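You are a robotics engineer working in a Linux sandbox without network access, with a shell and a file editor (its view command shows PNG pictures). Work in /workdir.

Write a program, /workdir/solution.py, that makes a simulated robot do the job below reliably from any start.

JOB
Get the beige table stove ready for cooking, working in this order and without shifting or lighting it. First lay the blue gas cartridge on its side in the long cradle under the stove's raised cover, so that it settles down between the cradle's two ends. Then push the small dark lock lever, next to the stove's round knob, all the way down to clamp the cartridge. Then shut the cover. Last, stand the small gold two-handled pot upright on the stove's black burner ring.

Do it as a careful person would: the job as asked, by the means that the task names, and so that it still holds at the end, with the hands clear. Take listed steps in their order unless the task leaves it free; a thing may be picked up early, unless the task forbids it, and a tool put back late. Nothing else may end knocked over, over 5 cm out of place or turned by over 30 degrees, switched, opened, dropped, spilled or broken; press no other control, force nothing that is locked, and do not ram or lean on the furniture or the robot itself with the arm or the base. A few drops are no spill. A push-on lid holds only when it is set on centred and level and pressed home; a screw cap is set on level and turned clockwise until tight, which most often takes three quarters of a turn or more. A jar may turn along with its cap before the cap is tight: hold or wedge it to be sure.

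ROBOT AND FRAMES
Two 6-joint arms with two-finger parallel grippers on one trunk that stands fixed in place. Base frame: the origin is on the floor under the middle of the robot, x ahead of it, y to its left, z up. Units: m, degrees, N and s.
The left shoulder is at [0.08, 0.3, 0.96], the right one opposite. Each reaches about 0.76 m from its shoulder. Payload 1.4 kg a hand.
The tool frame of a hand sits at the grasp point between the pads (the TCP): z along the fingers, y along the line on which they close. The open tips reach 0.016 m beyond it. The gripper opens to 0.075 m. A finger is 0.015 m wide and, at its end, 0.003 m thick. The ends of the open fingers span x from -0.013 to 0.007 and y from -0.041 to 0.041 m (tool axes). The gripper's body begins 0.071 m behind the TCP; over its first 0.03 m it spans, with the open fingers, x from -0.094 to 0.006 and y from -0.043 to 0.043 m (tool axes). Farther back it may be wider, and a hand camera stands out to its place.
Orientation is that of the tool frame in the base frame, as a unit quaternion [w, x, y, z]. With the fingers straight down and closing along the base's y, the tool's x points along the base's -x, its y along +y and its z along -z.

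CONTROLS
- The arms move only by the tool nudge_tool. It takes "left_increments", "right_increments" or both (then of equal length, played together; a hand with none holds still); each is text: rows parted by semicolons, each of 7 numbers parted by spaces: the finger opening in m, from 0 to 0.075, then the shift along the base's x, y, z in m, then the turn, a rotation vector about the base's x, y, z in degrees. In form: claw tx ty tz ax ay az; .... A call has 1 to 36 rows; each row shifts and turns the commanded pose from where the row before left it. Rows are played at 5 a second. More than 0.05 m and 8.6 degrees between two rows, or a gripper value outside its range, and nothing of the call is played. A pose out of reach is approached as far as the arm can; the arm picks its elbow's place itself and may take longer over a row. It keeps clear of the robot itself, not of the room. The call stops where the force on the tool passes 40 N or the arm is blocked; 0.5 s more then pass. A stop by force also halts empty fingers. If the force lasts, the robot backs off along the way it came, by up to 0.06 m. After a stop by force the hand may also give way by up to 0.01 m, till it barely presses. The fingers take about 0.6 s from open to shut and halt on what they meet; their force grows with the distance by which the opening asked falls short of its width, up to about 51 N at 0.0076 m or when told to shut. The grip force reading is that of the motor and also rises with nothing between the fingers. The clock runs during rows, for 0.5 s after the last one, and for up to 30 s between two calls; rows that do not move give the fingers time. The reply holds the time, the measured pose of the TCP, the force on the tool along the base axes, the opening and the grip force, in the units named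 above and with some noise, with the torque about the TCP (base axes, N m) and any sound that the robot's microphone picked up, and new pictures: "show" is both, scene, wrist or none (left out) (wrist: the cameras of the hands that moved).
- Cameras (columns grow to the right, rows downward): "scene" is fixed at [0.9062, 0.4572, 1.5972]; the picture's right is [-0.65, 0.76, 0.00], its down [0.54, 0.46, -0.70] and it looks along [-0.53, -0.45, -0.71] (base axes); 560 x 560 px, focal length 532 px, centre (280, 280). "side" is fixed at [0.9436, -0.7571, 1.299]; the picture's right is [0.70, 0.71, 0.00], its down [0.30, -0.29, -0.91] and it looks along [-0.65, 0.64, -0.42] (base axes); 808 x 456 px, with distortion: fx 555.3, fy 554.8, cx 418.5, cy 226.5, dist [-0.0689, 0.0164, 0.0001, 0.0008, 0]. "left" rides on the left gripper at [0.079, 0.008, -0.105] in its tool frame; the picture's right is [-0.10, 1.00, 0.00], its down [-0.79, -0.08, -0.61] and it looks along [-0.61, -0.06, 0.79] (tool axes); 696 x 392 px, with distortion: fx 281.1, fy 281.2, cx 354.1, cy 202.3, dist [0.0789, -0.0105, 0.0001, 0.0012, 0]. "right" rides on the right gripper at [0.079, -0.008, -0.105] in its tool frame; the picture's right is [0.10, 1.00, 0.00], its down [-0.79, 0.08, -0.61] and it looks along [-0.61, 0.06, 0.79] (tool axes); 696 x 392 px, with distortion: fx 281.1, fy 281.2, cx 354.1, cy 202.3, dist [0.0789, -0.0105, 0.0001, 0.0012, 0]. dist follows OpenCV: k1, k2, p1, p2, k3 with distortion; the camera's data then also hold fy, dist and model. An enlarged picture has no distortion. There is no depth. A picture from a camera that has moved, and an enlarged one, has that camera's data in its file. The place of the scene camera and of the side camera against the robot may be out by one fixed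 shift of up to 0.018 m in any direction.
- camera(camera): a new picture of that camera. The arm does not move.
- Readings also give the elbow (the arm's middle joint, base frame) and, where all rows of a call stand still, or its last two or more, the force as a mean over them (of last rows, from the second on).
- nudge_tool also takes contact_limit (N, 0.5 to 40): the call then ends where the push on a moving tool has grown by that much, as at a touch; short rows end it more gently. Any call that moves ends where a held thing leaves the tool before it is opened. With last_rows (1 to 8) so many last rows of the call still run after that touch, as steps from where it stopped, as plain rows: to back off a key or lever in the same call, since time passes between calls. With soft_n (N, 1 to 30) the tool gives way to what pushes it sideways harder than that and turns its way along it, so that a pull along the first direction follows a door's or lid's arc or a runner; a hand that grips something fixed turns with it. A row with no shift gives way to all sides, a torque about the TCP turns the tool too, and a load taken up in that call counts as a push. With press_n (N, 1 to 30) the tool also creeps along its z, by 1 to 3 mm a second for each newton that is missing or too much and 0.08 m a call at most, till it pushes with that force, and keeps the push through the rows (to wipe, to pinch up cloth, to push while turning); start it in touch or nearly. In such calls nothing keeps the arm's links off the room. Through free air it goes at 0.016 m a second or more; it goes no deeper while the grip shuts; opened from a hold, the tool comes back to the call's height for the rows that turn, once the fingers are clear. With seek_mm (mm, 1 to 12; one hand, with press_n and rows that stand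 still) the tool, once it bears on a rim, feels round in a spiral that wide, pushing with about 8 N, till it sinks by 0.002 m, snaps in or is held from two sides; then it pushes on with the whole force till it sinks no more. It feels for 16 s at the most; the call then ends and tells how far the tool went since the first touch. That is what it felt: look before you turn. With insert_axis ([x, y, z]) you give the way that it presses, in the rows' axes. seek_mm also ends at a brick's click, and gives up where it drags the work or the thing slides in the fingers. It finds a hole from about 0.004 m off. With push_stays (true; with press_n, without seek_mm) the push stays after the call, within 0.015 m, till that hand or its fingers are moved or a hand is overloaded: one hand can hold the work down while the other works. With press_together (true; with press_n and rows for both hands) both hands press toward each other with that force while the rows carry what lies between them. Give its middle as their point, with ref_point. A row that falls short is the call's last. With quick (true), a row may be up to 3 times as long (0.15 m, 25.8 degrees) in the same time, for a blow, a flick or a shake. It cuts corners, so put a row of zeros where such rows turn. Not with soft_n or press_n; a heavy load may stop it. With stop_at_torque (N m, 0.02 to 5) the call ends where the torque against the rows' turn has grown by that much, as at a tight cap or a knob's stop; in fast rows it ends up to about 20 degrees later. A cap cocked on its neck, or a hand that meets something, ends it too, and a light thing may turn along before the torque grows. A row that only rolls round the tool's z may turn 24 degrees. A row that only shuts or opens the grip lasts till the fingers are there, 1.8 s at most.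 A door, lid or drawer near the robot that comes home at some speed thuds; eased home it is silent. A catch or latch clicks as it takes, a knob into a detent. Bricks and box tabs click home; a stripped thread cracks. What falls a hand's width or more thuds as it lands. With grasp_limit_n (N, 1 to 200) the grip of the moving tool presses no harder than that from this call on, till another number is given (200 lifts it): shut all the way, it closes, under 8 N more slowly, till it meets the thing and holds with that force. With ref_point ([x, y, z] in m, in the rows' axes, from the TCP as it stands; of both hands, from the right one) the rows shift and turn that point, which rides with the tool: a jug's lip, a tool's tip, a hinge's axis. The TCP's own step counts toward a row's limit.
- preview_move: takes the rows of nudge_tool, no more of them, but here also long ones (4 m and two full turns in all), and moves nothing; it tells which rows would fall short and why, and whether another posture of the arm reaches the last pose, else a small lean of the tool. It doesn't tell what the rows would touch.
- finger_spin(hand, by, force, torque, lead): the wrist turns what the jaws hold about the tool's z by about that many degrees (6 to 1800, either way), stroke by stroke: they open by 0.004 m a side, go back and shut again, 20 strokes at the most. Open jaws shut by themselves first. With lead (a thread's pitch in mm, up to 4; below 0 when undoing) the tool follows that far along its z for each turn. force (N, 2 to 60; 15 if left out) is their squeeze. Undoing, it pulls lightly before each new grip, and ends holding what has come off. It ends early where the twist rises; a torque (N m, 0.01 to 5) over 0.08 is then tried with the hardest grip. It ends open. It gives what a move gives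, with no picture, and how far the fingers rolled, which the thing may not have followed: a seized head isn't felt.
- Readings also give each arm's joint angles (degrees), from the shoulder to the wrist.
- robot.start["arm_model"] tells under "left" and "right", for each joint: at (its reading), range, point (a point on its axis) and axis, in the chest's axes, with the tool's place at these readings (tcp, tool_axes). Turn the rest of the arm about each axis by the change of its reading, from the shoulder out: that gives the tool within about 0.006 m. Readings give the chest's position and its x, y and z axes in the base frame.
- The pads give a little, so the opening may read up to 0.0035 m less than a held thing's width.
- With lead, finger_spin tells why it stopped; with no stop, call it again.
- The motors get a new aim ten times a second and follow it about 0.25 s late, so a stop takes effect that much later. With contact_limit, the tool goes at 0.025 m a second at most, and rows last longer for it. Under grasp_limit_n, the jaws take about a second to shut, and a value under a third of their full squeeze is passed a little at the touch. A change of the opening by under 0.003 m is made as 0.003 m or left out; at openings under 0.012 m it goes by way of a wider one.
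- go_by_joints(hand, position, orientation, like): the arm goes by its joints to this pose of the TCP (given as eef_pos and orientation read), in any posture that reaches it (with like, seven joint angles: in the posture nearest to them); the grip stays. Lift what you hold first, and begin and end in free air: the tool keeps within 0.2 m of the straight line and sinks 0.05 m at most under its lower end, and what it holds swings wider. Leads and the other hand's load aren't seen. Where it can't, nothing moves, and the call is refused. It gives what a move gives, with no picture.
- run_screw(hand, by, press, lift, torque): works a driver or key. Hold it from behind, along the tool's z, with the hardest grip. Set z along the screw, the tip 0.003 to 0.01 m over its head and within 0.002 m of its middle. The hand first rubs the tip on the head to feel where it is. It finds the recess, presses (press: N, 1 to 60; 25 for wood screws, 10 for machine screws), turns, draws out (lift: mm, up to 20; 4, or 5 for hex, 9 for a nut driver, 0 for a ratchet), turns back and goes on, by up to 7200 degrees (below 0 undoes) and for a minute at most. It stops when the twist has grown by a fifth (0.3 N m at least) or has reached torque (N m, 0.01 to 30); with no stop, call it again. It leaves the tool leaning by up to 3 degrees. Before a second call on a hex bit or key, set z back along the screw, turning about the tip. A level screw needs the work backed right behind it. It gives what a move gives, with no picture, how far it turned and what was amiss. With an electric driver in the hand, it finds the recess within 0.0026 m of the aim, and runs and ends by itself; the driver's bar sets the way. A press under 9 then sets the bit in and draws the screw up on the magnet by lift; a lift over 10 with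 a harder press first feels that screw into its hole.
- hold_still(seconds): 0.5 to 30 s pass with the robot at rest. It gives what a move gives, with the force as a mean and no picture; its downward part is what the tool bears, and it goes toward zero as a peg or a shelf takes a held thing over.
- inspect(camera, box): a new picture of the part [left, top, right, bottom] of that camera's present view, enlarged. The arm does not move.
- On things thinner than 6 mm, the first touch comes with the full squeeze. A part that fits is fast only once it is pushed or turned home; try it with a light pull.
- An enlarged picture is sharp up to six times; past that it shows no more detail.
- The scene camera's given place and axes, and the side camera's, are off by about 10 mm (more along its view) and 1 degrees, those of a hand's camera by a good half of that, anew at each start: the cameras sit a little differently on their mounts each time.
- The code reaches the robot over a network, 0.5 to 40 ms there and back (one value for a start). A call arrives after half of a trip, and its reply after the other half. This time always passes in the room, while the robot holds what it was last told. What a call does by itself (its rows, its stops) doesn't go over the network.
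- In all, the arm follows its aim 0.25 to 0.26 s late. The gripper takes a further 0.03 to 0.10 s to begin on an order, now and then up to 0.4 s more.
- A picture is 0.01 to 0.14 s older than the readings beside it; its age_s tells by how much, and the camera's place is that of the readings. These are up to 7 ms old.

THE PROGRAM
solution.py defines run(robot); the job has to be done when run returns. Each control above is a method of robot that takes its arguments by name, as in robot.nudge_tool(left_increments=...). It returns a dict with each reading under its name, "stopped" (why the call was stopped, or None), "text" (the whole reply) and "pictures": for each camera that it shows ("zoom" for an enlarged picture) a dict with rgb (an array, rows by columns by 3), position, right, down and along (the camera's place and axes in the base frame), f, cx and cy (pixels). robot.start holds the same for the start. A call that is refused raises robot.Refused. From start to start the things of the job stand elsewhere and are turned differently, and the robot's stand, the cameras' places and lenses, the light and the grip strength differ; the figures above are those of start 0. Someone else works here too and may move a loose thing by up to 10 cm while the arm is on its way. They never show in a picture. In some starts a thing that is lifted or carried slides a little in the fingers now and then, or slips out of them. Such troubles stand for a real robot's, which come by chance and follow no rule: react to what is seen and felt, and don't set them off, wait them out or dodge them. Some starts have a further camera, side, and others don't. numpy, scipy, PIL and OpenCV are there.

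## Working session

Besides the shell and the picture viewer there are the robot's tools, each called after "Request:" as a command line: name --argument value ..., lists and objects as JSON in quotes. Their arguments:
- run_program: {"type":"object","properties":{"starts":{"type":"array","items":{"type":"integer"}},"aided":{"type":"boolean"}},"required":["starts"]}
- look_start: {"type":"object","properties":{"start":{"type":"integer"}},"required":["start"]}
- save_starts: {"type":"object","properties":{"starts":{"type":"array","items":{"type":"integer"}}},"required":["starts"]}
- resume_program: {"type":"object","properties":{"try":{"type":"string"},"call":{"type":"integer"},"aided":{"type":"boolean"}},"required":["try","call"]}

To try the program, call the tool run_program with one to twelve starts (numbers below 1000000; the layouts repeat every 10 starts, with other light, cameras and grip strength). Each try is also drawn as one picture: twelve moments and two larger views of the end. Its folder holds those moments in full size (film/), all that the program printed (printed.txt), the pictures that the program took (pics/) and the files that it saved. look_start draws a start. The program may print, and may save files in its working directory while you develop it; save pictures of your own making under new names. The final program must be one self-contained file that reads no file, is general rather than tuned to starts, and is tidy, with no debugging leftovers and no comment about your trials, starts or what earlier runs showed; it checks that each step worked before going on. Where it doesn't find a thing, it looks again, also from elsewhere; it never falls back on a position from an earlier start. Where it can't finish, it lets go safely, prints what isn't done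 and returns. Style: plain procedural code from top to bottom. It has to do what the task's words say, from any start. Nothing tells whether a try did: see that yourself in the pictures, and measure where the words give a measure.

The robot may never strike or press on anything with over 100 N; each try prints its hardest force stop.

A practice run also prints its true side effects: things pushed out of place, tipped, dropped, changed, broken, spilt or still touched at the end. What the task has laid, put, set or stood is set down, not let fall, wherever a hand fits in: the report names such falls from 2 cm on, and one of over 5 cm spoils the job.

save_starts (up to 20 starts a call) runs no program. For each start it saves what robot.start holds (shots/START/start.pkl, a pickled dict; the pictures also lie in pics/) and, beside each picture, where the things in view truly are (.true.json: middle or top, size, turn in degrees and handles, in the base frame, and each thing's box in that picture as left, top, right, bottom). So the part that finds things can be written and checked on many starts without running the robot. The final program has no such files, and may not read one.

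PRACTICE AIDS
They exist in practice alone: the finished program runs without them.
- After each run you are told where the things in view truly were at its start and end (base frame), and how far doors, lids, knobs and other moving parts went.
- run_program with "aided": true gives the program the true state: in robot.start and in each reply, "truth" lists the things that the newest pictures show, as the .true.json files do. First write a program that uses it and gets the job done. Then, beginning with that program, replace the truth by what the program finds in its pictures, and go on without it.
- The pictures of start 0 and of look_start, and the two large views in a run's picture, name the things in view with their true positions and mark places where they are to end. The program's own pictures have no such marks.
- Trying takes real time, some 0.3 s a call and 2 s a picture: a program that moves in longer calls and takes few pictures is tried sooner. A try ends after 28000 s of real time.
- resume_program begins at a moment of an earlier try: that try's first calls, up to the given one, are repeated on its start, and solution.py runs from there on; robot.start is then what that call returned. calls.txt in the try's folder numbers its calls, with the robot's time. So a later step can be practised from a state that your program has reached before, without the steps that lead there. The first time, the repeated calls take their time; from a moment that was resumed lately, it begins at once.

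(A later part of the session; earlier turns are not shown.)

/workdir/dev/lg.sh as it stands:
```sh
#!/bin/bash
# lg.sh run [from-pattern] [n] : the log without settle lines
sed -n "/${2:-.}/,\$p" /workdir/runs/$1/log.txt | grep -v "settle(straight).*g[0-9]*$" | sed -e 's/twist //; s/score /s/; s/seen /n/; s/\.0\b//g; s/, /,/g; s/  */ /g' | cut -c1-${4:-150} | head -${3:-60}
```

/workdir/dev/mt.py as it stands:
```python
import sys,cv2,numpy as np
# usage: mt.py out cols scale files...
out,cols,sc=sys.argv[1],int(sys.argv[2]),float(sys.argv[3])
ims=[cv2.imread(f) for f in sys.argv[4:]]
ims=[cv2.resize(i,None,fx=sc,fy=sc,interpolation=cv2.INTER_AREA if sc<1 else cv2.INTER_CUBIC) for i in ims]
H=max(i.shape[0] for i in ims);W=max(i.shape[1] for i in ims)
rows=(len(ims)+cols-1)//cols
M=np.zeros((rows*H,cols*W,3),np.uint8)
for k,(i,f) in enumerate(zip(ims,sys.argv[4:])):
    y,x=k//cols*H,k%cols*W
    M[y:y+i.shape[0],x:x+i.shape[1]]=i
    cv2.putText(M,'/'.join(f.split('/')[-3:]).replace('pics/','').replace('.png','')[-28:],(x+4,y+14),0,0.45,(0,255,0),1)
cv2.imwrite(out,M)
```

Request:
run_program --starts '[40,41,42,43,44,45,46,47,48,49]'

```text
start 40: the program ran to its end; ended at 317 s after 179 calls; force stops 0; side effects: none; picture: runs/017_start40/film.png
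truly, at the start (base frame, m): gas cartridge middle [0.541, -0.336, 0.813], turned 86.0 degrees; cartridge bay top [0.533, -0.115, 0.796], turned -90.0 degrees; cartridge lock lever middle [0.375, -0.084, 0.834], slid to 0.0 (shut 0.0, open 0.028); cartridge cover middle [0.522, -0.203, 0.891], turned to 115.0 degrees (shut 0.0, open 115.0); small pot middle [0.465, 0.363, 0.818], turned -13.0 degrees; table stove ring top [0.522, 0.05, 0.895], turned -90.0 degrees; floor fan vanes middle [0.112, -0.736, 0.99], turned to 0.0 degrees (shut 0.0, open 180.0); table stove middle [0.522, 0.002, 0.837], turned -90.0 degrees; steel rice bowl middle [0.695, 0.435, 0.808], turned -90.0 degrees; rice measure middle [0.69, 0.57, 0.815], turned -90.0 degrees; table stove gas inlet middle [0.426, -0.115, 0.829], slid to -0.0 (shut 0.0, open 0.009); table stove knob middle [0.378, -0.13, 0.822], turned to 0.0 degrees (shut 0.0, open 150.0); rice cooker cook key middle [0.797, 0.48, 0.842], slid to -0.0 (shut 0.0, open 0.002)
truly, at the end (base frame, m): gas cartridge middle [0.521, -0.11, 0.829], turned -90.0 degrees; cartridge bay top [0.533, -0.115, 0.796], turned -90.0 degrees; cartridge lock lever middle [0.375, -0.084, 0.806], slid to 0.0277 (shut 0.0, open 0.028); cartridge cover middle [0.522, -0.122, 0.87], turned to -0.0 degrees (shut 0.0, open 115.0); small pot middle [0.519, 0.052, 0.933], turned 20.0 degrees; table stove ring top [0.522, 0.05, 0.895], turned -90.0 degrees; table stove knob middle [0.379, -0.13, 0.822], turned to 0.0 degrees (shut 0.0, open 150.0); table stove gas inlet middle [0.422, -0.115, 0.829], slid to 0.0037 (shut 0.0, open 0.009); floor fan vanes middle [0.112, -0.736, 0.99], turned to 0.0 degrees (shut 0.0, open 180.0); table stove middle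 [0.522, 0.002, 0.837], turned -90.0 degrees
truly, parts that move: cartridge lock lever slides from 0 (shut) to 28 (open) mm: 0 at the start, 0 to 28 on the way, 27.7 at the end; cartridge cover turns from 0 (shut) to 115 (open) degrees: 115 at the start, -0 to 115 on the way, -0 at the end; floor fan vanes turns from 0 (shut) to 180 (open) degrees: 0 at the start, 0 to 0 on the way, 0 at the end; table stove gas inlet slides from 0 (shut) to 9 (open) mm: -0 at the start, -0 to 3.9 on the way, 3.7 at the end; table stove knob turns from 0 (shut) to 150 (open) degrees: 0 at the start, 0 to 0 on the way, 0 at the end; rice cooker cook key slides from 0 (shut) to 2 (open) mm: -0 at the start, -0 to -0 on the way, -0 at the end; cartridge clamp plate slides from 0 (shut) to 28 (open) mm: 0 at the start, 0 to 28 on the way, 27.7 at the end
The stove is ready for cooking.

start 41: the program ran to its end; ended at 257 s after 137 calls; force stops 0; side effects: none; picture: runs/017_start41/film.png
truly, at the start (base frame, m): gas cartridge middle [0.452, -0.247, 0.813], turned -101.0 degrees; cartridge bay top [0.433, -0.065, 0.796], turned -90.0 degrees; cartridge lock lever middle [0.275, -0.034, 0.834], slid to 0.0 (shut 0.0, open 0.028); cartridge cover middle [0.422, -0.153, 0.891], turned to 115.0 degrees (shut 0.0, open 115.0); small pot middle [0.396, 0.389, 0.818], turned -15.0 degrees; table stove ring top [0.422, 0.1, 0.895], turned -90.0 degrees; table stove middle [0.422, 0.052, 0.837], turned -90.0 degrees; table stove gas inlet middle [0.326, -0.065, 0.829], slid to -0.0 (shut 0.0, open 0.009); lettuce leaf middle [0.64, -0.33, 0.79], turned -10.0 degrees; table stove knob middle [0.278, -0.08, 0.822], turned to 0.0 degrees (shut 0.0, open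 150.0); basket middle [0.64, -0.385, 0.8], turned -90.0 degrees; steel rice bowl middle [0.595, 0.485, 0.808], turned -90.0 degrees; cartridge clamp plate middle [0.544, -0.065, 0.825], slid to 0.0 (shut 0.0, open 0.028); lettuce leaf middle [0.641, -0.435, 0.787], turned -10.0 degrees; chilli pouch middle [0.63, -0.14, 0.79], turned 0.0 degrees; kelp pouch middle [0.63, -0.14, 0.783], turned 0.0 degrees
truly, at the end (base frame, m): gas cartridge middle [0.421, -0.063, 0.829], turned -90.0 degrees; cartridge bay top [0.433, -0.065, 0.796], turned -90.0 degrees; cartridge lock lever middle [0.275, -0.034, 0.806], slid to 0.0277 (shut 0.0, open 0.028); cartridge cover middle [0.422, -0.072, 0.87], turned to -0.0 degrees (shut 0.0, open 115.0); small pot middle [0.42, 0.102, 0.933], turned -6.0 degrees; table stove ring top [0.422, 0.1, 0.895], turned -90.0 degrees; table stove knob middle [0.279, -0.08, 0.822], turned to 0.0 degrees (shut 0.0, open 150.0); table stove gas inlet middle [0.322, -0.065, 0.829], slid to 0.0037 (shut 0.0, open 0.009); table stove middle [0.422, 0.053, 0.837], turned -90.0 degrees; cartridge clamp plate middle [0.516, -0.065, 0.825], slid to 0.0277 (shut 0.0, open 0.028); steel rice bowl middle [0.595, 0.485, 0.808], turned -90.0 degrees; lettuce leaf middle [0.64, -0.33, 0.79], turned -10.0 degrees; basket middle [0.64, -0.385, 0.8], turned -90.0 degrees
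truly, parts that move: cartridge lock lever slides from 0 (shut) to 28 (open) mm: 0 at the start, 0 to 28 on the way, 27.7 at the end; cartridge cover turns from 0 (shut) to 115 (open) degrees: 115 at the start, -0 to 115 on the way, -0 at the end; table stove gas inlet slides from 0 (shut) to 9 (open) mm: -0 at the start, -0 to 3.9 on the way, 3.7 at the end; table stove knob turns from 0 (shut) to 150 (open) degrees: 0 at the start, 0 to 0 on the way, 0 at the end; cartridge clamp plate slides from 0 (shut) to 28 (open) mm: 0 at the start, 0 to 28 on the way, 27.7 at the end; floor fan vanes turns from 0 (shut) to 180 (open) degrees: 0 at the start, 0 to 0 on the way, 0 at the end; rice cooker cook key slides from 0 (shut) to 2 (open) mm: -0 at the start, -0 to -0 on the way, -0 at the end; rice cooker lid turns from 0 (shut) to 100 (open) degrees: -0 at the start, -0 to -0 on the way, -0 at the end
The stove is ready for cooking.

start 42: the program ran to its end; ended at 259 s after 132 calls; force stops 0; side effects: none; picture: runs/017_start42/film.png
truly, at the start (base frame, m): gas cartridge middle [0.5, -0.33, 0.813], turned 125.0 degrees; cartridge bay top [0.483, -0.115, 0.796], turned -90.0 degrees; cartridge lock lever middle [0.325, -0.084, 0.834], slid to 0.0 (shut 0.0, open 0.028); cartridge cover middle [0.472, -0.203, 0.891], turned to 115.0 degrees (shut 0.0, open 115.0); small pot middle [0.449, 0.32, 0.818], turned -116.0 degrees; table stove ring top [0.472, 0.05, 0.895], turned -90.0 degrees; table stove middle [0.472, 0.002, 0.837], turned -90.0 degrees; steel rice bowl middle [0.645, 0.435, 0.808], turned -90.0 degrees; rice measure middle [0.64, 0.57, 0.815], turned -90.0 degrees; table stove gas inlet middle [0.376, -0.115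, 0.829], slid to -0.0 (shut 0.0, open 0.009); lettuce leaf middle [0.691, -0.485, 0.787], turned -10.0 degrees; basket middle [0.69, -0.435, 0.8], turned -90.0 degrees; table stove knob middle [0.328, -0.13, 0.822], turned to 0.0 degrees (shut 0.0, open 150.0); lettuce leaf middle [0.69, -0.38, 0.79], turned -10.0 degrees
truly, at the end (base frame, m): gas cartridge middle [0.47, -0.109, 0.829], turned 90.0 degrees; cartridge lock lever middle [0.325, -0.084, 0.806], slid to 0.0277 (shut 0.0, open 0.028); cartridge cover middle [0.472, -0.122, 0.87], turned to -0.0 degrees (shut 0.0, open 115.0); small pot middle [0.471, 0.052, 0.933], turned -157.0 degrees; table stove ring top [0.472, 0.05, 0.895], turned -90.0 degrees; table stove knob middle [0.329, -0.13, 0.822], turned to 0.0 degrees (shut 0.0, open 150.0); table stove gas inlet middle [0.372, -0.115, 0.829], slid to 0.0037 (shut 0.0, open 0.009); table stove middle [0.472, 0.002, 0.837], turned -90.0 degrees; steel rice bowl middle [0.645, 0.435, 0.808], turned -90.0 degrees
truly, parts that move: cartridge lock lever slides from 0 (shut) to 28 (open) mm: 0 at the start, 0 to 28 on the way, 27.7 at the end; cartridge cover turns from 0 (shut) to 115 (open) degrees: 115 at the start, -0 to 115 on the way, -0 at the end; table stove gas inlet slides from 0 (shut) to 9 (open) mm: -0 at the start, -0 to 3.9 on the way, 3.7 at the end; table stove knob turns from 0 (shut) to 150 (open) degrees: 0 at the start, 0 to 0 on the way, 0 at the end; cartridge clamp plate slides from 0 (shut) to 28 (open) mm: 0 at the start, 0 to 28 on the way, 27.7 at the end; rice cooker cook key slides from 0 (shut) to 2 (open) mm: -0 at the start, -0 to -0 on the way, -0 at the end
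Trouble: the cartridge has moved.
The stove is ready for cooking.

start 43: the program ran to its end; ended at 366 s after 197 calls; force stops 0; side effects: none; picture: runs/017_start43/film.png
truly, at the start (base frame, m): gas cartridge middle [0.525, -0.275, 0.813], turned -48.0 degrees; cartridge bay top [0.533, -0.115, 0.796], turned -90.0 degrees; cartridge lock lever middle [0.375, -0.084, 0.834], slid to 0.0 (shut 0.0, open 0.028); cartridge cover middle [0.522, -0.203, 0.891], turned to 115.0 degrees (shut 0.0, open 115.0); small pot middle [0.489, 0.442, 0.818], turned 159.0 degrees; table stove ring top [0.522, 0.05, 0.895], turned -90.0 degrees; floor fan vanes middle [0.112, -0.736, 0.99], turned to 0.0 degrees (shut 0.0, open 180.0); table stove middle [0.522, 0.002, 0.837], turned -90.0 degrees; steel rice bowl middle [0.695, 0.435, 0.808], turned -90.0 degrees; rice measure middle [0.69, 0.57, 0.815], turned -90.0 degrees; table stove gas inlet middle [0.426, -0.115, 0.829], slid to -0.0 (shut 0.0, open 0.009); table stove knob middle [0.378, -0.13, 0.822], turned to 0.0 degrees (shut 0.0, open 150.0); lettuce leaf middle [0.741, -0.485, 0.787], turned -10.0 degrees
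truly, at the end (base frame, m): gas cartridge middle [0.52, -0.115, 0.829], turned -90.0 degrees; cartridge lock lever middle [0.375, -0.084, 0.806], slid to 0.0277 (shut 0.0, open 0.028); cartridge cover middle [0.522, -0.122, 0.87], turned to -0.0 degrees (shut 0.0, open 115.0); small pot middle [0.519, 0.053, 0.933], turned 104.0 degrees; table stove ring top [0.522, 0.05, 0.895], turned -90.0 degrees; table stove knob middle [0.379, -0.13, 0.822], turned to 0.0 degrees (shut 0.0, open 150.0); table stove gas inlet middle [0.422, -0.115, 0.829], slid to 0.0037 (shut 0.0, open 0.009); floor fan vanes middle [0.112, -0.736, 0.99], turned to 0.0 degrees (shut 0.0, open 180.0); table stove middle [0.522, 0.002, 0.837], turned -90.0 degrees
truly, parts that move: cartridge lock lever slides from 0 (shut) to 28 (open) mm: 0 at the start, 0 to 28 on the way, 27.7 at the end; cartridge cover turns from 0 (shut) to 115 (open) degrees: 115 at the start, -0 to 115 on the way, -0 at the end; floor fan vanes turns from 0 (shut) to 180 (open) degrees: 0 at the start, 0 to 0 on the way, 0 at the end; table stove gas inlet slides from 0 (shut) to 9 (open) mm: -0 at the start, -0 to 3.9 on the way, 3.7 at the end; table stove knob turns from 0 (shut) to 150 (open) degrees: 0 at the start, 0 to 0 on the way, 0 at the end; cartridge clamp plate slides from 0 (shut) to 28 (open) mm: 0 at the start, 0 to 28 on the way, 27.7 at the end; rice cooker cook key slides from 0 (shut) to 2 (open) mm: -0 at the start, -0 to -0 on the way, -0 at the end
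Trouble: the cartridge has moved.
The stove is ready for cooking.

start 44: the program ran to its end; ended at 293 s after 164 calls; force stops 0; side effects: none; picture: runs/017_start44/film.png
truly, at the start (base frame, m): gas cartridge middle [0.559, -0.223, 0.813], turned 49.0 degrees; cartridge bay top [0.533, -0.065, 0.796], turned -90.0 degrees; cartridge lock lever middle [0.375, -0.034, 0.834], slid to 0.0 (shut 0.0, open 0.028); cartridge cover middle [0.522, -0.153, 0.891], turned to 115.0 degrees (shut 0.0, open 115.0); small pot middle [0.516, 0.417, 0.818], turned -3.0 degrees; table stove ring top [0.522, 0.1, 0.895], turned -90.0 degrees; table stove knob middle [0.378, -0.08, 0.822], turned to 0.0 degrees (shut 0.0, open 150.0); table stove gas inlet middle [0.426, -0.065, 0.829], slid to -0.0 (shut 0.0, open 0.009); table stove middle [0.522, 0.052, 0.837], turned -90.0 degrees; cartridge clamp plate middle [0.644, -0.065, 0.825], slid to 0.0 (shut 0.0, open 0.028); lettuce leaf middle [0.74, -0.33, 0.79], turned -10.0 degrees; steel rice bowl middle [0.695, 0.485, 0.808], turned -90.0 degrees; basket middle [0.74, -0.385, 0.8], turned -90.0 degrees; lettuce leaf middle [0.741, -0.435, 0.787], turned -10.0 degrees; chilli pouch middle [0.73, -0.14, 0.79], turned 0.0 degrees; kelp pouch middle [0.73, -0.14, 0.783], turned 0.0 degrees
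truly, at the end (base frame, m): gas cartridge middle [0.521, -0.066, 0.829], turned -90.0 degrees; cartridge bay top [0.533, -0.065, 0.796], turned -90.0 degrees; cartridge lock lever middle [0.375, -0.034, 0.806], slid to 0.0277 (shut 0.0, open 0.028); cartridge cover middle [0.522, -0.072, 0.87], turned to -0.0 degrees (shut 0.0, open 115.0); small pot middle [0.521, 0.102, 0.933], turned 0.0 degrees; table stove ring top [0.522, 0.1, 0.895], turned -90.0 degrees; table stove knob middle [0.379, -0.08, 0.822], turned to 0.0 degrees (shut 0.0, open 150.0); floor fan vanes middle [0.112, -0.686, 0.99], turned to 0.0 degrees (shut 0.0, open 180.0); table stove gas inlet middle [0.422, -0.065, 0.829], slid to 0.0037 (shut 0.0, open 0.009); table stove middle [0.522, 0.052, 0.837], turned -90.0 degrees
truly, parts that move: cartridge lock lever slides from 0 (shut) to 28 (open) mm: 0 at the start, 0 to 28 on the way, 27.7 at the end; cartridge cover turns from 0 (shut) to 115 (open) degrees: 115 at the start, -0 to 115 on the way, -0 at the end; table stove knob turns from 0 (shut) to 150 (open) degrees: 0 at the start, 0 to 0 on the way, 0 at the end; table stove gas inlet slides from 0 (shut) to 9 (open) mm: -0 at the start, -0 to 3.9 on the way, 3.7 at the end; cartridge clamp plate slides from 0 (shut) to 28 (open) mm: 0 at the start, 0 to 28 on the way, 27.7 at the end; floor fan vanes turns from 0 (shut) to 180 (open) degrees: 0 at the start, 0 to 0 on the way, 0 at the end; rice cooker cook key slides from 0 (shut) to 2 (open) mm: -0 at the start, -0 to -0 on the way, -0 at the end; rice cooker lid turns from 0 (shut) to 100 (open) degrees: -0 at the start, -0 to -0 on the way, -0 at the end
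The stove is ready for cooking.

start 45: the program ran to its end; ended at 281 s after 156 calls; force stops 0; side effects: none; picture: runs/017_start45/film.png
truly, at the start (base frame, m): gas cartridge middle [0.503, -0.29, 0.813], turned -130.0 degrees; cartridge bay top [0.533, -0.115, 0.796], turned -90.0 degrees; cartridge lock lever middle [0.375, -0.084, 0.834], slid to 0.0 (shut 0.0, open 0.028); cartridge cover middle [0.522, -0.203, 0.891], turned to 115.0 degrees (shut 0.0, open 115.0); small pot middle [0.459, 0.349, 0.818], turned 163.0 degrees; table stove ring top [0.522, 0.05, 0.895], turned -90.0 degrees; floor fan vanes middle [0.112, -0.736, 0.99], turned to 0.0 degrees (shut 0.0, open 180.0); table stove middle [0.522, 0.002, 0.837], turned -90.0 degrees; steel rice bowl middle [0.695, 0.435, 0.808], turned -90.0 degrees; rice measure middle [0.69, 0.57, 0.815], turned -90.0 degrees; table stove gas inlet middle [0.426, -0.115, 0.829], slid to -0.0 (shut 0.0, open 0.009); table stove knob middle [0.378, -0.13, 0.822], turned to 0.0 degrees (shut 0.0, open 150.0); rice cooker cook key middle [0.797, 0.48, 0.842], slid to -0.0 (shut 0.0, open 0.002)
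truly, at the end (base frame, m): gas cartridge middle [0.52, -0.115, 0.829], turned -90.0 degrees; cartridge lock lever middle [0.375, -0.084, 0.806], slid to 0.0277 (shut 0.0, open 0.028); cartridge cover middle [0.522, -0.122, 0.87], turned to -0.0 degrees (shut 0.0, open 115.0); small pot middle [0.52, 0.051, 0.933], turned -160.0 degrees; table stove ring top [0.522, 0.05, 0.895], turned -90.0 degrees; table stove knob middle [0.379, -0.13, 0.822], turned to 0.0 degrees (shut 0.0, open 150.0); table stove gas inlet middle [0.422, -0.115, 0.829], slid to 0.0037 (shut 0.0, open 0.009); floor fan vanes middle [0.112, -0.736, 0.99], turned to 0.0 degrees (shut 0.0, open 180.0)
truly, parts that move: cartridge lock lever slides from 0 (shut) to 28 (open) mm: 0 at the start, 0 to 28 on the way, 27.7 at the end; cartridge cover turns from 0 (shut) to 115 (open) degrees: 115 at the start, -0 to 115 on the way, -0 at the end; floor fan vanes turns from 0 (shut) to 180 (open) degrees: 0 at the start, 0 to 0 on the way, 0 at the end; table stove gas inlet slides from 0 (shut) to 9 (open) mm: -0 at the start, -0 to 3.9 on the way, 3.7 at the end; table stove knob turns from 0 (shut) to 150 (open) degrees: 0 at the start, 0 to 0 on the way, 0 at the end; rice cooker cook key slides from 0 (shut) to 2 (open) mm: -0 at the start, -0 to -0 on the way, -0 at the end; cartridge clamp plate slides from 0 (shut) to 28 (open) mm: 0 at the start, 0 to 28 on the way, 27.7 at the end
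The stove is ready for cooking.

start 46: the program ran to its end; ended at 272 s after 142 calls; force stops 0; side effects: none; picture: runs/017_start46/film.png
truly, at the start (base frame, m): gas cartridge middle [0.492, -0.264, 0.813], turned -102.0 degrees; cartridge bay top [0.483, -0.115, 0.796], turned -90.0 degrees; cartridge lock lever middle [0.325, -0.084, 0.834], slid to 0.0 (shut 0.0, open 0.028); cartridge cover middle [0.472, -0.203, 0.891], turned to 115.0 degrees (shut 0.0, open 115.0); small pot middle [0.44, 0.447, 0.818], turned 81.0 degrees; table stove ring top [0.472, 0.05, 0.895], turned -90.0 degrees; table stove knob middle [0.328, -0.13, 0.822], turned to 0.0 degrees (shut 0.0, open 150.0); table stove gas inlet middle [0.376, -0.115, 0.829], slid to -0.0 (shut 0.0, open 0.009); cartridge clamp plate middle [0.594, -0.115, 0.825], slid to 0.0 (shut 0.0, open 0.028); table stove middle [0.472, 0.002, 0.837], turned -90.0 degrees; steel rice bowl middle [0.645, 0.435, 0.808], turned -90.0 degrees; lettuce leaf middle [0.69, -0.38, 0.79], turned -10.0 degrees; chilli pouch middle [0.68, -0.19, 0.79], turned 0.0 degrees; kelp pouch middle [0.68, -0.19, 0.783], turned 0.0 degrees; basket middle [0.69, -0.435, 0.8], turned -90.0 degrees; lettuce leaf middle [0.691, -0.485, 0.787], turned -10.0 degrees
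truly, at the end (base frame, m): gas cartridge middle [0.471, -0.114, 0.829], turned -90.0 degrees; cartridge bay top [0.483, -0.115, 0.796], turned -90.0 degrees; cartridge lock lever middle [0.325, -0.084, 0.806], slid to 0.0277 (shut 0.0, open 0.028); cartridge cover middle [0.472, -0.122, 0.87], turned to -0.0 degrees (shut 0.0, open 115.0); small pot middle [0.468, 0.05, 0.933], turned 32.0 degrees; table stove ring top [0.472, 0.05, 0.895], turned -90.0 degrees; table stove knob middle [0.329, -0.13, 0.822], turned to 0.0 degrees (shut 0.0, open 150.0); table stove gas inlet middle [0.372, -0.115, 0.829], slid to 0.0037 (shut 0.0, open 0.009); cartridge clamp plate middle [0.566, -0.115, 0.825], slid to 0.0277 (shut 0.0, open 0.028); table stove middle [0.472, 0.002, 0.837], turned -90.0 degrees; steel rice bowl middle [0.645, 0.435, 0.808], turned -90.0 degrees
truly, parts that move: cartridge lock lever slides from 0 (shut) to 28 (open) mm: 0 at the start, 0 to 28 on the way, 27.7 at the end; cartridge cover turns from 0 (shut) to 115 (open) degrees: 115 at the start, -0 to 115 on the way, -0 at the end; table stove knob turns from 0 (shut) to 150 (open) degrees: 0 at the start, 0 to 0 on the way, 0 at the end; table stove gas inlet slides from 0 (shut) to 9 (open) mm: -0 at the start, -0 to 3.9 on the way, 3.7 at the end; cartridge clamp plate slides from 0 (shut) to 28 (open) mm: 0 at the start, 0 to 28 on the way, 27.7 at the end; floor fan vanes turns from 0 (shut) to 180 (open) degrees: 0 at the start, 0 to 0 on the way, 0 at the end; rice cooker cook key slides from 0 (shut) to 2 (open) mm: -0 at the start, -0 to -0 on the way, -0 at the end
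The stove is ready for cooking.

start 47: the program ran to its end; ended at 321 s after 172 calls; force stops 0; side effects: none; picture: runs/017_start47/film.png
truly, at the start (base frame, m): gas cartridge middle [0.471, -0.29, 0.813], turned 125.0 degrees; cartridge bay top [0.483, -0.115, 0.796], turned -90.0 degrees; cartridge lock lever middle [0.325, -0.084, 0.834], slid to 0.0 (shut 0.0, open 0.028); cartridge cover middle [0.472, -0.203, 0.891], turned to 115.0 degrees (shut 0.0, open 115.0); small pot middle [0.384, 0.359, 0.818], turned 91.0 degrees; table stove ring top [0.472, 0.05, 0.895], turned -90.0 degrees; table stove knob middle [0.328, -0.13, 0.822], turned to 0.0 degrees (shut 0.0, open 150.0); table stove gas inlet middle [0.376, -0.115, 0.829], slid to -0.0 (shut 0.0, open 0.009); cartridge clamp plate middle [0.594, -0.115, 0.825], slid to 0.0 (shut 0.0, open 0.028); table stove middle [0.472, 0.002, 0.837], turned -90.0 degrees; steel rice bowl middle [0.645, 0.435, 0.808], turned -90.0 degrees; lettuce leaf middle [0.69, -0.38, 0.79], turned -10.0 degrees; chilli pouch middle [0.68, -0.19, 0.79], turned 0.0 degrees; kelp pouch middle [0.68, -0.19, 0.783], turned 0.0 degrees; basket middle [0.69, -0.435, 0.8], turned -90.0 degrees; lettuce leaf middle [0.691, -0.485, 0.787], turned -10.0 degrees
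truly, at the end (base frame, m): gas cartridge middle [0.471, -0.115, 0.829], turned -90.0 degrees; cartridge bay top [0.483, -0.115, 0.796], turned -90.0 degrees; cartridge lock lever middle [0.325, -0.084, 0.806], slid to 0.0277 (shut 0.0, open 0.028); cartridge cover middle [0.472, -0.122, 0.87], turned to -0.0 degrees (shut 0.0, open 115.0); small pot middle [0.466, 0.055, 0.933], turned 89.0 degrees; table stove ring top [0.472, 0.05, 0.895], turned -90.0 degrees; table stove knob middle [0.329, -0.13, 0.822], turned to 0.0 degrees (shut 0.0, open 150.0); table stove gas inlet middle [0.372, -0.115, 0.829], slid to 0.0037 (shut 0.0, open 0.009); cartridge clamp plate middle [0.566, -0.115, 0.825], slid to 0.0277 (shut 0.0, open 0.028); table stove middle [0.472, 0.002, 0.837], turned -90.0 degrees
truly, parts that move: cartridge lock lever slides from 0 (shut) to 28 (open) mm: 0 at the start, 0 to 28 on the way, 27.7 at the end; cartridge cover turns from 0 (shut) to 115 (open) degrees: 115 at the start, -0 to 115 on the way, -0 at the end; table stove knob turns from 0 (shut) to 150 (open) degrees: 0 at the start, 0 to 0 on the way, 0 at the end; table stove gas inlet slides from 0 (shut) to 9 (open) mm: -0 at the start, -0 to 3.9 on the way, 3.7 at the end; cartridge clamp plate slides from 0 (shut) to 28 (open) mm: 0 at the start, 0 to 28 on the way, 27.7 at the end; floor fan vanes turns from 0 (shut) to 180 (open) degrees: 0 at the start, 0 to 0 on the way, 0 at the end; rice cooker cook key slides from 0 (shut) to 2 (open) mm: -0 at the start, -0 to -0 on the way, -0 at the end
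The stove is ready for cooking.

start 48: the program ran to its end; ended at 604 s after 255 calls; force stops 0; side effects: table pot was dropped, not set down; picture: runs/017_start48/film.png
truly, at the start (base frame, m): gas cartridge middle [0.485, -0.345, 0.813], turned -174.0 degrees; cartridge bay top [0.483, -0.115, 0.796], turned -90.0 degrees; cartridge lock lever middle [0.325, -0.084, 0.834], slid to 0.0 (shut 0.0, open 0.028); cartridge cover middle [0.472, -0.203, 0.891], turned to 115.0 degrees (shut 0.0, open 115.0); small pot middle [0.394, 0.486, 0.818], turned -81.0 degrees; table stove ring top [0.472, 0.05, 0.895], turned -90.0 degrees; table stove middle [0.472, 0.002, 0.837], turned -90.0 degrees; steel rice bowl middle [0.645, 0.435, 0.808], turned -90.0 degrees; floor fan vanes middle [0.062, -0.736, 0.99], turned to 0.0 degrees (shut 0.0, open 180.0); rice measure middle [0.64, 0.57, 0.815], turned -90.0 degrees; rice cooker cook key middle [0.747, 0.48, 0.842], slid to -0.0 (shut 0.0, open 0.002); egg middle [0.696, -0.634, 0.803], turned -4.0 degrees; lettuce leaf middle [0.691, -0.485, 0.787], turned -10.0 degrees; table stove gas inlet middle [0.376, -0.115, 0.829], slid to -0.0 (shut 0.0, open 0.009); egg middle [0.696, -0.684, 0.803], turned -4.0 degrees; egg tray middle [0.69, -0.69, 0.791], turned -90.0 degrees
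truly, at the end (base frame, m): gas cartridge middle [0.47, -0.116, 0.829], turned -90.0 degrees; cartridge lock lever middle [0.325, -0.084, 0.806], slid to 0.0277 (shut 0.0, open 0.028); cartridge cover middle [0.472, -0.122, 0.87], turned to -0.0 degrees (shut 0.0, open 115.0); small pot middle [-0.658, 0.507, 0.038], turned -153.0 degrees; table stove ring top [0.472, 0.05, 0.895], turned -90.0 degrees; table stove knob middle [0.328, -0.13, 0.822], turned to 0.0 degrees (shut 0.0, open 150.0); table stove gas inlet middle [0.372, -0.115, 0.829], slid to 0.0037 (shut 0.0, open 0.009); table stove middle [0.472, 0.003, 0.837], turned -90.0 degrees; cartridge clamp plate middle [0.566, -0.115, 0.825], slid to 0.0277 (shut 0.0, open 0.028); floor fan vanes middle [0.062, -0.736, 0.99], turned to 0.0 degrees (shut 0.0, open 180.0)
truly, parts that move: cartridge lock lever slides from 0 (shut) to 28 (open) mm: 0 at the start, 0 to 28 on the way, 27.7 at the end; cartridge cover turns from 0 (shut) to 115 (open) degrees: 115 at the start, -0 to 115 on the way, -0 at the end; floor fan vanes turns from 0 (shut) to 180 (open) degrees: 0 at the start, 0 to 0 on the way, 0 at the end; rice cooker cook key slides from 0 (shut) to 2 (open) mm: -0 at the start, -0 to -0 on the way, -0 at the end; table stove gas inlet slides from 0 (shut) to 9 (open) mm: -0 at the start, -0 to 3.9 on the way, 3.7 at the end; table stove knob turns from 0 (shut) to 150 (open) degrees: 0 at the start, 0 to 0 on the way, 0 at the end; cartridge clamp plate slides from 0 (shut) to 28 (open) mm: 0 at the start, 0 to 28 on the way, 27.7 at the end; rice cooker lid turns from 0 (shut) to 100 (open) degrees: -0 at the start, -0 to -0 on the way, -0 at the end
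Trouble: the left hand was stopped on its way.
Also, the pot slipped out of the fingers.
Trouble: the pot stands where it can't be taken.
Trouble: the pot isn't to be seen.
Trouble: the pot isn't to be seen.
Trouble: the pot isn't to be seen.
Trouble: the pot isn't to be seen.
Not done: stand the pot on the burner ring.

start 49: the program ran to its end; ended at 360 s after 193 calls; force stops 0; side effects: none; picture: runs/017_start49/film.png
truly, at the start (base frame, m): gas cartridge middle [0.434, -0.301, 0.813], turned -136.0 degrees; cartridge bay top [0.483, -0.115, 0.796], turned -90.0 degrees; cartridge lock lever middle [0.325, -0.084, 0.834], slid to 0.0 (shut 0.0, open 0.028); cartridge cover middle [0.472, -0.203, 0.891], turned to 115.0 degrees (shut 0.0, open 115.0); small pot middle [0.415, 0.331, 0.818], turned -147.0 degrees; table stove ring top [0.472, 0.05, 0.895], turned -90.0 degrees; table stove knob middle [0.328, -0.13, 0.822], turned to 0.0 degrees (shut 0.0, open 150.0); table stove gas inlet middle [0.376, -0.115, 0.829], slid to -0.0 (shut 0.0, open 0.009); cartridge clamp plate middle [0.594, -0.115, 0.825], slid to 0.0 (shut 0.0, open 0.028); table stove middle [0.472, 0.002, 0.837], turned -90.0 degrees; steel rice bowl middle [0.645, 0.435, 0.808], turned -90.0 degrees; lettuce leaf middle [0.69, -0.38, 0.79], turned -10.0 degrees; chilli pouch middle [0.68, -0.19, 0.79], turned 0.0 degrees; kelp pouch middle [0.68, -0.19, 0.783], turned 0.0 degrees; basket middle [0.69, -0.435, 0.8], turned -90.0 degrees; rice measure middle [0.64, 0.57, 0.815], turned -90.0 degrees
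truly, at the end (base frame, m): gas cartridge middle [0.47, -0.116, 0.829], turned -90.0 degrees; cartridge lock lever middle [0.325, -0.084, 0.806], slid to 0.0277 (shut 0.0, open 0.028); cartridge cover middle [0.472, -0.122, 0.87], turned to -0.0 degrees (shut 0.0, open 115.0); small pot middle [0.467, 0.052, 0.933], turned -153.0 degrees; table stove ring top [0.472, 0.05, 0.895], turned -90.0 degrees; table stove knob middle [0.329, -0.13, 0.822], turned to 0.0 degrees (shut 0.0, open 150.0); table stove gas inlet middle [0.372, -0.115, 0.829], slid to 0.0037 (shut 0.0, open 0.009); cartridge clamp plate middle [0.566, -0.115, 0.825], slid to 0.0277 (shut 0.0, open 0.028); table stove middle [0.472, 0.003, 0.837], turned -90.0 degrees
truly, parts that move: cartridge lock lever slides from 0 (shut) to 28 (open) mm: 0 at the start, 0 to 28 on the way, 27.7 at the end; cartridge cover turns from 0 (shut) to 115 (open) degrees: 115 at the start, -0 to 115 on the way, -0 at the end; table stove knob turns from 0 (shut) to 150 (open) degrees: 0 at the start, 0 to 0 on the way, 0 at the end; table stove gas inlet slides from 0 (shut) to 9 (open) mm: -0 at the start, -0 to 3.9 on the way, 3.7 at the end; cartridge clamp plate slides from 0 (shut) to 28 (open) mm: 0 at the start, 0 to 28 on the way, 27.7 at the end; salad spinner lid turns from 0 (shut) to 100 (open) degrees: -0 at the start, -0 to -0 on the way, -0 at the end; spinner basket turns from 0 (shut) to 360 (open) degrees: 0 at the start, 0 to 0 on the way, 0 at the end; rice cooker cook key slides from 0 (shut) to 2 (open) mm: -0 at the start, -0 to -0 on the way, -0 at the end
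Trouble: the cartridge slipped out of the fingers.
The stove is ready for cooking.
```

```bash
cd /workdir && python3 dev/sum.py 017 | cut -c1-330; dev/lg.sh 017_start48 "plan_pot" 60 220
```

```text
017_start40 | take, take, lever 0.024, lever 0.028, cover 115.5, cover 0.0, take, <The stove is ready for cooking.> | min brate 0.67 look 0.46 ollow 0.55 _grip 0.51 _ring 0.58
017_start41 | take, lever 0.025, lever 0.028, cover 115.5, cover 0.0, take, <The stove is ready for cooking.> | min brate 0.60 look 0.46 ollow 0.50 _grip 0.41 _ring 0.57
017_start42 | follow!, <cartridge has moved.>, take, lever 0.028, cover 115.5, cover 0.0, take, <The stove is ready for cooking.> | min brate 0.63 look 0.51 ollow 0.27 _grip 0.48 _ring 0.60
017_start43 | follow!, <cartridge has moved.>, take, take, lever 0.025, lever 0.028, cover 115.5, cover 0.0, take, <The stove is ready for cooking.> | min brate 0.69 look 0.49 ollow 0.51 _grip 0.52 _ring 0.53
017_start44 | take, take, lever 0.028, cover 115.5, cover 0.0, take, <The stove is ready for cooking.> | min brate 0.66 look 0.50 ollow 0.48 _grip 0.50 _ring 0.59
017_start45 | take, take, lever 0.029, cover 115.5, cover 0.0, take, <The stove is ready for cooking.> | min brate 0.65 look 0.48 ollow 0.54 _grip 0.47 _ring 0.59
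017_start46 | take, take, lever 0.028, cover 115.5, cover 0.0, take, <The stove is ready for cooking.> | min brate 0.60 look 0.51 ollow 0.52 _grip 0.47 _ring 0.59
017_start47 | take, take, lever 0.025, lever 0.028, cover 115.5, cover 0.0, take, <The stove is ready for cooking.> | min brate 0.66 look 0.51 ollow 0.49 _grip 0.54 _ring 0.55
017_start48 | take, take, lever 0.029, cover 115.5, cover 0.0, take, STOP@254.9  the held thing left the t, thud, thud@254.9, <left hand was stopped on its way.>, <Also, the pot slipped out of the fingers.>, reach@257.6, <pot stands where it can't be taken.>, <pot isn't to be seen.>, <pot isn't to be seen.>, <pot isn't to be see
017_start49 | take, STOP@71.8  the held thing left the t, <cartridge slipped out of the fingers.>, rollout, take, take, lever 0.029, cover 114.0, cover 0.0, take, <The stove is ready for cooking.> | min brate 0.68 look 0.37 ollow 0.47 _grip 0.45 _ring 0.58
 = plan_pot 
 t234 l take(travel) n14 d[87.9,58.1,-127.1] -> [-143.3,445.7,135.9] h120.4 p-28.2 F[-3.7,-4,-1.7] w0.0450 g0
 #57 look s0.60 n387 odd 0.9 [-4,-3.6,-2.7] [-0.6,-0.1,0.2] -> 
 #58 follow s0.59 n241 odd 1.6 [1.7,3,-5.2] [-0,0.4,-0.6] -> [-79.4,485.3,-5.2] h99.2 p0
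 = follow True
 #59 look s0.55 n346 odd 0.3 [-0.5,0.2,-0.4] [-0.1,-0.1,0.1] -> 
 #60 follow s0.47 n222 odd 1.3 [2.6,-1.6,1.6] [0.7,0.4,-0.9] -> [-76.8,483.8,-3.6] h98.3 p0.8
 = follow True
 #61 look s0.69 n113 odd 0.7 [-1,0.4,0] [0,-0.2,-0.3] -> 
 #62 follow s0.51 n207 odd 0.6 [0.5,-1,-0.5] [-0.2,-0.1,0.8] -> [-76.3,482.7,-4.1] h99.2 p-0.2
 = follow True
 t248.7 l take(set_grip) n3 d[0,0,0] -> [-134.4,451.2,59.1] h118.2 p-28 F[-0.9,-0.9,0.1] w0.0045 g60
 = take True
 t249.8 l place_pot(straight) n3 d[-0.1,-0.1,35] -> [-143.2,446.5,82.7] h120.2 p-27.8 F[-0.7,0.2,-5] w0.0045 g60
 #63 look s0.58 n182 odd 0.5 [0.3,-0.4,-0.5] [-0.2,0.1,0.2] -> 
 #64 check_grip s0.62 n163 odd 1.2 [1.5,-3.6,1.1] [-0.3,0.6,-0.8] -> [-84.3,474.2,17.1] h98.6 p-0.9
 t254.9 l set_down(travel) n22 d[82.6,-435.9,131.7] -> [-135,452.3,181.1] h118.5 p-27.2 F[0.3,0,-1.8] w0.0000 g43 STOP stopped in row 5 (left hand): the held thing left the tool; the commanded pose is now the measured on
 PRINT Trouble: the left hand was stopped on its way.
 PRINT Also,the pot slipped out of the fingers.
 t256.6 l back_off(straight) n6 d[0.1,0,40] -> [-136.1,452.2,220.5] h118.5 p-27.2 F[0.5,-0.1,-1.3] w0.0000 g43
 t257.6 l back_off(straight) n3 d[1.3,0.2,35.6] -> [-135.5,451.6,233.3] h118.3 p-27.2 F[-2.5,-1.3,-1.6] w0.0000 g44 | left hand out of reach,approached as far as the arm can: row 2 (row 2: joint 4 at its end (1 is at the
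 t261.7 l park(travel) n15 d[-81.4,-119.9,28.7] -> [-218,333,259.4] h-169.7 p-19.8 F[1.5,2.1,3.5] w0.0000 g44
 t262.6 r park(travel) n1 d[-0.1,2.2,-1.2] -> [-212.9,-341.5,260.6] h170.2 p-20 F[1.3,-1.9,1.4] w0.0748 g0
 t264 l inspect_table(travel) n3 d[-19.6,63,10.8] -> [-236.2,392.9,267.1] h-152 p-21.5 F[0.1,-1.8,-4.9] w0.0750 g0
 #65 look s0.61 n203 odd 0.8 [1,2.2,2.1] [0.9,0.1,0.2] -> 
 #66 search None
 t267 l park(travel) n3 d[19.3,-59.7,-5.6] -> [-217.2,334,264.1] h-168.9 p-21.1 F[0.7,1.8,3.3] w0.0750 g0
 #67 room_view s0.74 n1070 odd 0.5 [-2.3,-0.8,5.4] [-0,-0.2,-0] -> 
 #68 search s0.34 merit 0.38 sure 0 n391 [-194.6,95.2,2] h129.8 p-0.2
 t271.9 l inspect_table(travel) n2 d[5.6,12.7,-25] -> [-213.3,345.1,237.7] h-166.6 p-7.8 F[-3.2,-1.7,-3.1] w0.0750 g0
 #69 look s0.56 n500 odd 0.8 [2.8,-2.8,-1.8] [-0.1,-0.2,-0] -> 
 #70 search None
 #71 room_view s0.67 n1111 odd 0.8 [-8.5,3.5,-0.8] [0.1,0.4,0.2] -> 
 #72 search None
 t276.5 l inspect_table(travel) n2 d[34.1,-22.7,32.3] -> [-184.3,327.7,267.6] h-172.1 p-20.4 F[-0.4,2.1,-1.7] w0.0750 g0
 #73 look s0.55 n637 odd 0.9 [0.4,-1.6,-1] [-0.3,-0.2,-0.2] -> 
 #74 search s0.38 merit 0.42 sure 0 n435 [245.2,471.8,4.7] h7 p0.9
 t283.5 l inspect_table(travel) n9 d[150.8,223,0.5] -> [-30.7,550.1,275.7] h165.1 p-35 F[-6.7,-7.7,-6.5] w0.0750 g0
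 #75 look s0.58 n301 odd 0.3 [-1.6,0.4,-0.5] [0.2,-0.2,-0] -> 
 #76 search None
 t287.7 l inspect_table(travel) n8 d[-172.9,-102.4,-6.3] -> [-201.2,447.1,267.2] h-145.9 p-21.5 F[3.9,3.7,4.8] w0.0750 g0
 #77 look s0.71 n34 odd 0.5 [-0.2,1.5,-1.1] [0.3,0.2,0.1] -> 
 #78 search None
 t291.2 l inspect_table(travel) n7 d[172.9,-83.6,3.6] -> [-32.3,367,270.3] h-169.3 p-23 F[-7.5,-0.6,-5.6] w0.0750 g0
 #79 look s0.56 n172 odd 0.4 [1.8,-1.4,-1.1] [0.2,-0,-0.2] -> 
 #80 search s0.42 merit 0.46 sure 1 n318 [449.6,294.6,15.2] h43 p-0
 PRINT Trouble: the pot stands where it can't be taken.
 t298.8 l park(travel) n7 d[-184.8,-35.3,-12.2] -> [-215.1,332.2,261.1] h-169.6 p-20.1 F[0.4,1.8,1.4] w0.0750 g0
 t299.7 r park(travel) n1 d[0.2,0.4,-0.1] -> [-213.3,-340.8,260.2] h170.7 p-19.9 F[0.4,-0.2,0.4] w0.0748 g0
 t303 l inspect_table(travel) n11 d[318.4,-8,11.5] -> [100,328.8,271] h-175.6 p-39.7 F[3.1,0.1,2.6] w0.0750 g0
 #81 look s0.00 n0 odd 0 [0,0,0] [0,0,0] -> 
 #82 search s0.34 merit 0.49 sure 0 n514 [559.9,304.8,-1.5] h172.5 p0.2
 t310.2 l inspect_table(travel) n11 d[-304.2,-29.6,-34.6] -> [-200.8,296.7,237.9] h-179.9 p-8.5 F[-0.3,2,0] w0.0750 g0
 #83 look s0.52 n689 odd 0.6 [-2.5,1.4,-1] [-0.8,-0.1,0.2] -> 
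 #84 search None
 t313.4 l park(travel) n2 d[-21.2,38.4,22.3] -> [-221.4,330.9,260.3] h-169.6 p-19.4 F[0.7,-3,0] w0.0750 g0
 #85 room_view s0.74 n1070 odd 0.5 [-2.2,-0.1,5.4] [-0.1,-0.2,0] -> 
 #86 search s0.34 merit 0.38 sure 0 n393 [-195.8,96.4,0.4] h132.2 p-0.1
 t318.1 l inspect_table(travel) n2 d[9.8,15.4,-21.9] -> [-212.4,346.4,238.4] h-165.9 p-8.8 F[-0.7,-2,-0.5] w0.0750 g0
 #87 look s0.55 n511 odd 1.2 [1.4,1,1] [0.5,0.3,0.2] -> 
```

```bash
cd /workdir && ls runs/017_start48/film; rm -f v.png; python3 dev/mt.py v.png 3 0.62 runs/017_start48/d064* runs/017_start48/d065* runs/017_start48/d067* runs/017_start48/d071* runs/017_start48/d080* runs/017_start48/d077*; grep -h "held thing left" runs/0*/log.txt | cut -c1-150
```

```text
00_0s.png
01_24s.png
02_66s.png
03_90s.png
04_116s.png
05_145s.png
06_209s.png
07_267s.png
08_331s.png
09_411s.png
10_543s.png
11_604s.png
  t58.3 r lay_in_cradle(travel) n20 d[3.8, 190.8, 65.3] -> [33.1, -304.5, 181.1] h168.0 p-18.7 F[-0.5, 0.2, -0.6] w0.0000 g40 STOP stopped in row 5 (r
  t112.0 r lay_in_cradle(travel) n14 d[15.1, 71.2, 19.4] -> [4.2, -335.9, 86.2] h-179.3 p-18.4 F[-0.2, 0.8, -2.3] w0.0000 g38 STOP stopped in row 14 (
  t344.7 l set_down(travel) n15 d[63.4, -243.5, 140.2] -> [-35.1, 269.9, 219.9] h-134.4 p-28.2 F[0.0, 1.1, -0.2] w0.0000 g39 STOP stopped in row 10 (l
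  t254.9 l set_down(travel) n22 d[82.6, -435.9, 131.7] -> [-135.0, 452.3, 181.1] h118.5 p-27.2 F[0.3, 0.0, -1.8] w0.0000 g43 STOP stopped in row 5 (le
  t71.8 r take_can(straight) n7 d[-4.3, -45.1, 44.0] -> [-35.8, -346.7, 79.0] h134.0 p-0.3 F[3.2, -1.7, 1.2] w0.0418 g0 STOP stopped in row 7 (right h
```

View /workdir/v.png

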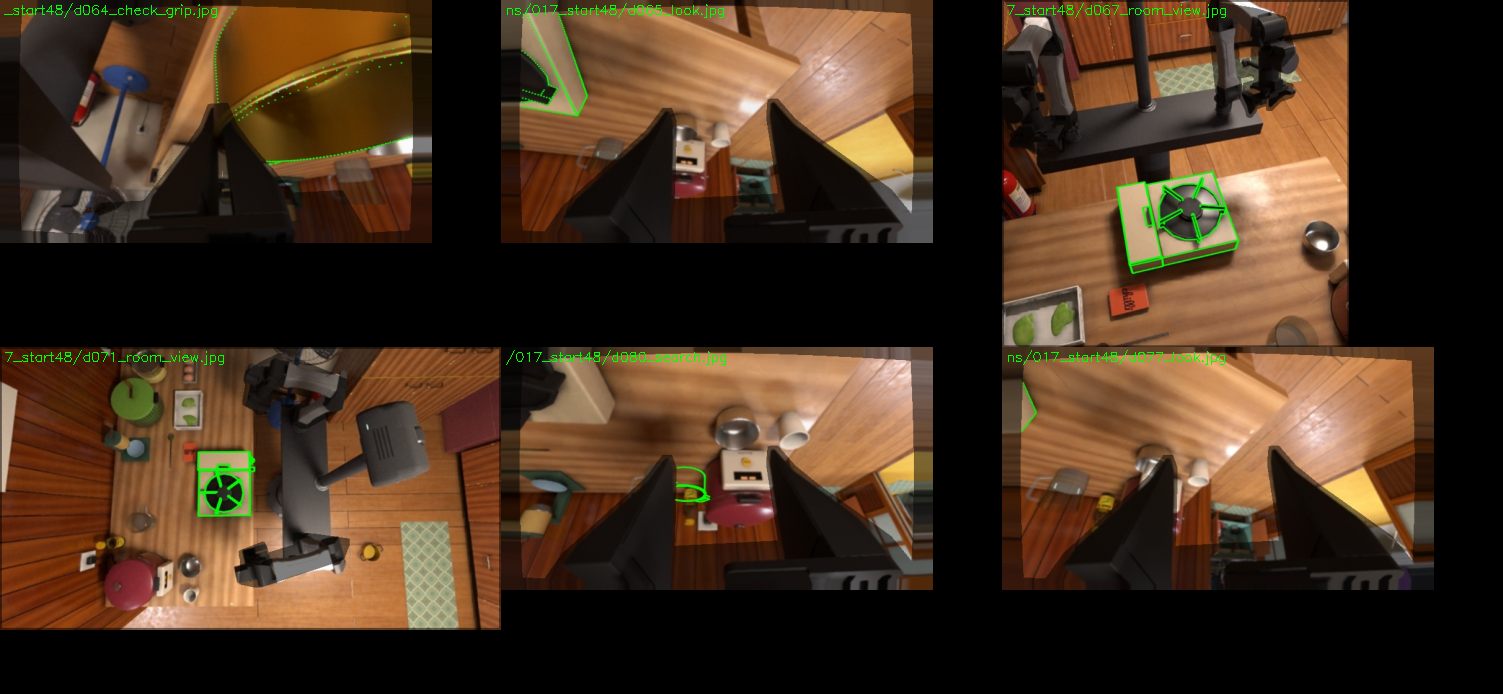

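```bash
cd /workdir && for f in $(grep -l "held thing left" runs/0*/log.txt); do echo == $f; grep -E "^  t" $f | grep -B6 "held thing left" | sed -e 's/\.0\b//g; s/, /,/g; s/  */ /g' | grep -E "g[3-9][0-9]|STOP|--" | cut -c1-140; done
```

```text
== runs/006_start1/log.txt
 t50.6 r take_can(set_grip) n3 d[0,0,0] -> [27.5,-301.6,40] h161 p-18.8 F[0.6,-0.9,1.6] w0.0653 g58
 t52.5 r carry(straight) n7 d[0.5,-6.2,51.1] -> [16.7,-307.8,71.9] h168.1 p-16.9 F[0.5,0.6,-5.9] w0.0653 g58
 t58.3 r lay_in_cradle(travel) n20 d[3.8,190.8,65.3] -> [33.1,-304.5,181.1] h168 p-18.7 F[-0.5,0.2,-0.6] w0.0000 g40 STOP stopped in row 5 (
== runs/011_start22/log.txt
 t104.9 r take(set_grip) n3 d[0,0,0] -> [-4.5,-403.7,32.8] h-99.7 p-20 F[-1.1,1.3,1.1] w0.0655 g56
 t106.5 r take_can(straight) n5 d[0,0,45] -> [-12.2,-402.2,56.3] h-100.8 p-20.3 F[1.4,-0.3,-5.2] w0.0655 g56
 t112 r lay_in_cradle(travel) n14 d[15.1,71.2,19.4] -> [4.2,-335.9,86.2] h-179.3 p-18.4 F[-0.2,0.8,-2.3] w0.0000 g38 STOP stopped in row 14 
--
 t338.4 l take(set_grip) n3 d[0,0,0] -> [-81.4,359.4,59.9] h-117.4 p-28.1 F[-1.3,-0.1,1] w0.0030 g56
 t339.5 l place_pot(straight) n3 d[0.1,0,35] -> [-89.2,358.3,88.2] h-118.5 p-27 F[0.2,-0.3,-1.9] w0.0023 g56
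 t344.7 l set_down(travel) n15 d[63.4,-243.5,140.2] -> [-35.1,269.9,219.9] h-134.4 p-28.2 F[0,1.1,-0.2] w0.0000 g39 STOP stopped in row 10 (
== runs/017_start48/log.txt
 t248.7 l take(set_grip) n3 d[0,0,0] -> [-134.4,451.2,59.1] h118.2 p-28 F[-0.9,-0.9,0.1] w0.0045 g60
 t249.8 l place_pot(straight) n3 d[-0.1,-0.1,35] -> [-143.2,446.5,82.7] h120.2 p-27.8 F[-0.7,0.2,-5] w0.0045 g60
 t254.9 l set_down(travel) n22 d[82.6,-435.9,131.7] -> [-135,452.3,181.1] h118.5 p-27.2 F[0.3,0,-1.8] w0.0000 g43 STOP stopped in row 5 (lef
== runs/017_start49/log.txt
 t69.8 r take(set_grip) n3 d[0,0,0] -> [-33.6,-301.7,33] h133.7 p0.1 F[-1.3,-1,1.1] w0.0655 g52
 t71.8 r take_can(straight) n7 d[-4.3,-45.1,44] -> [-35.8,-346.7,79] h134 p-0.3 F[3.2,-1.7,1.2] w0.0418 g0 STOP stopped in row 7 (right hand
```

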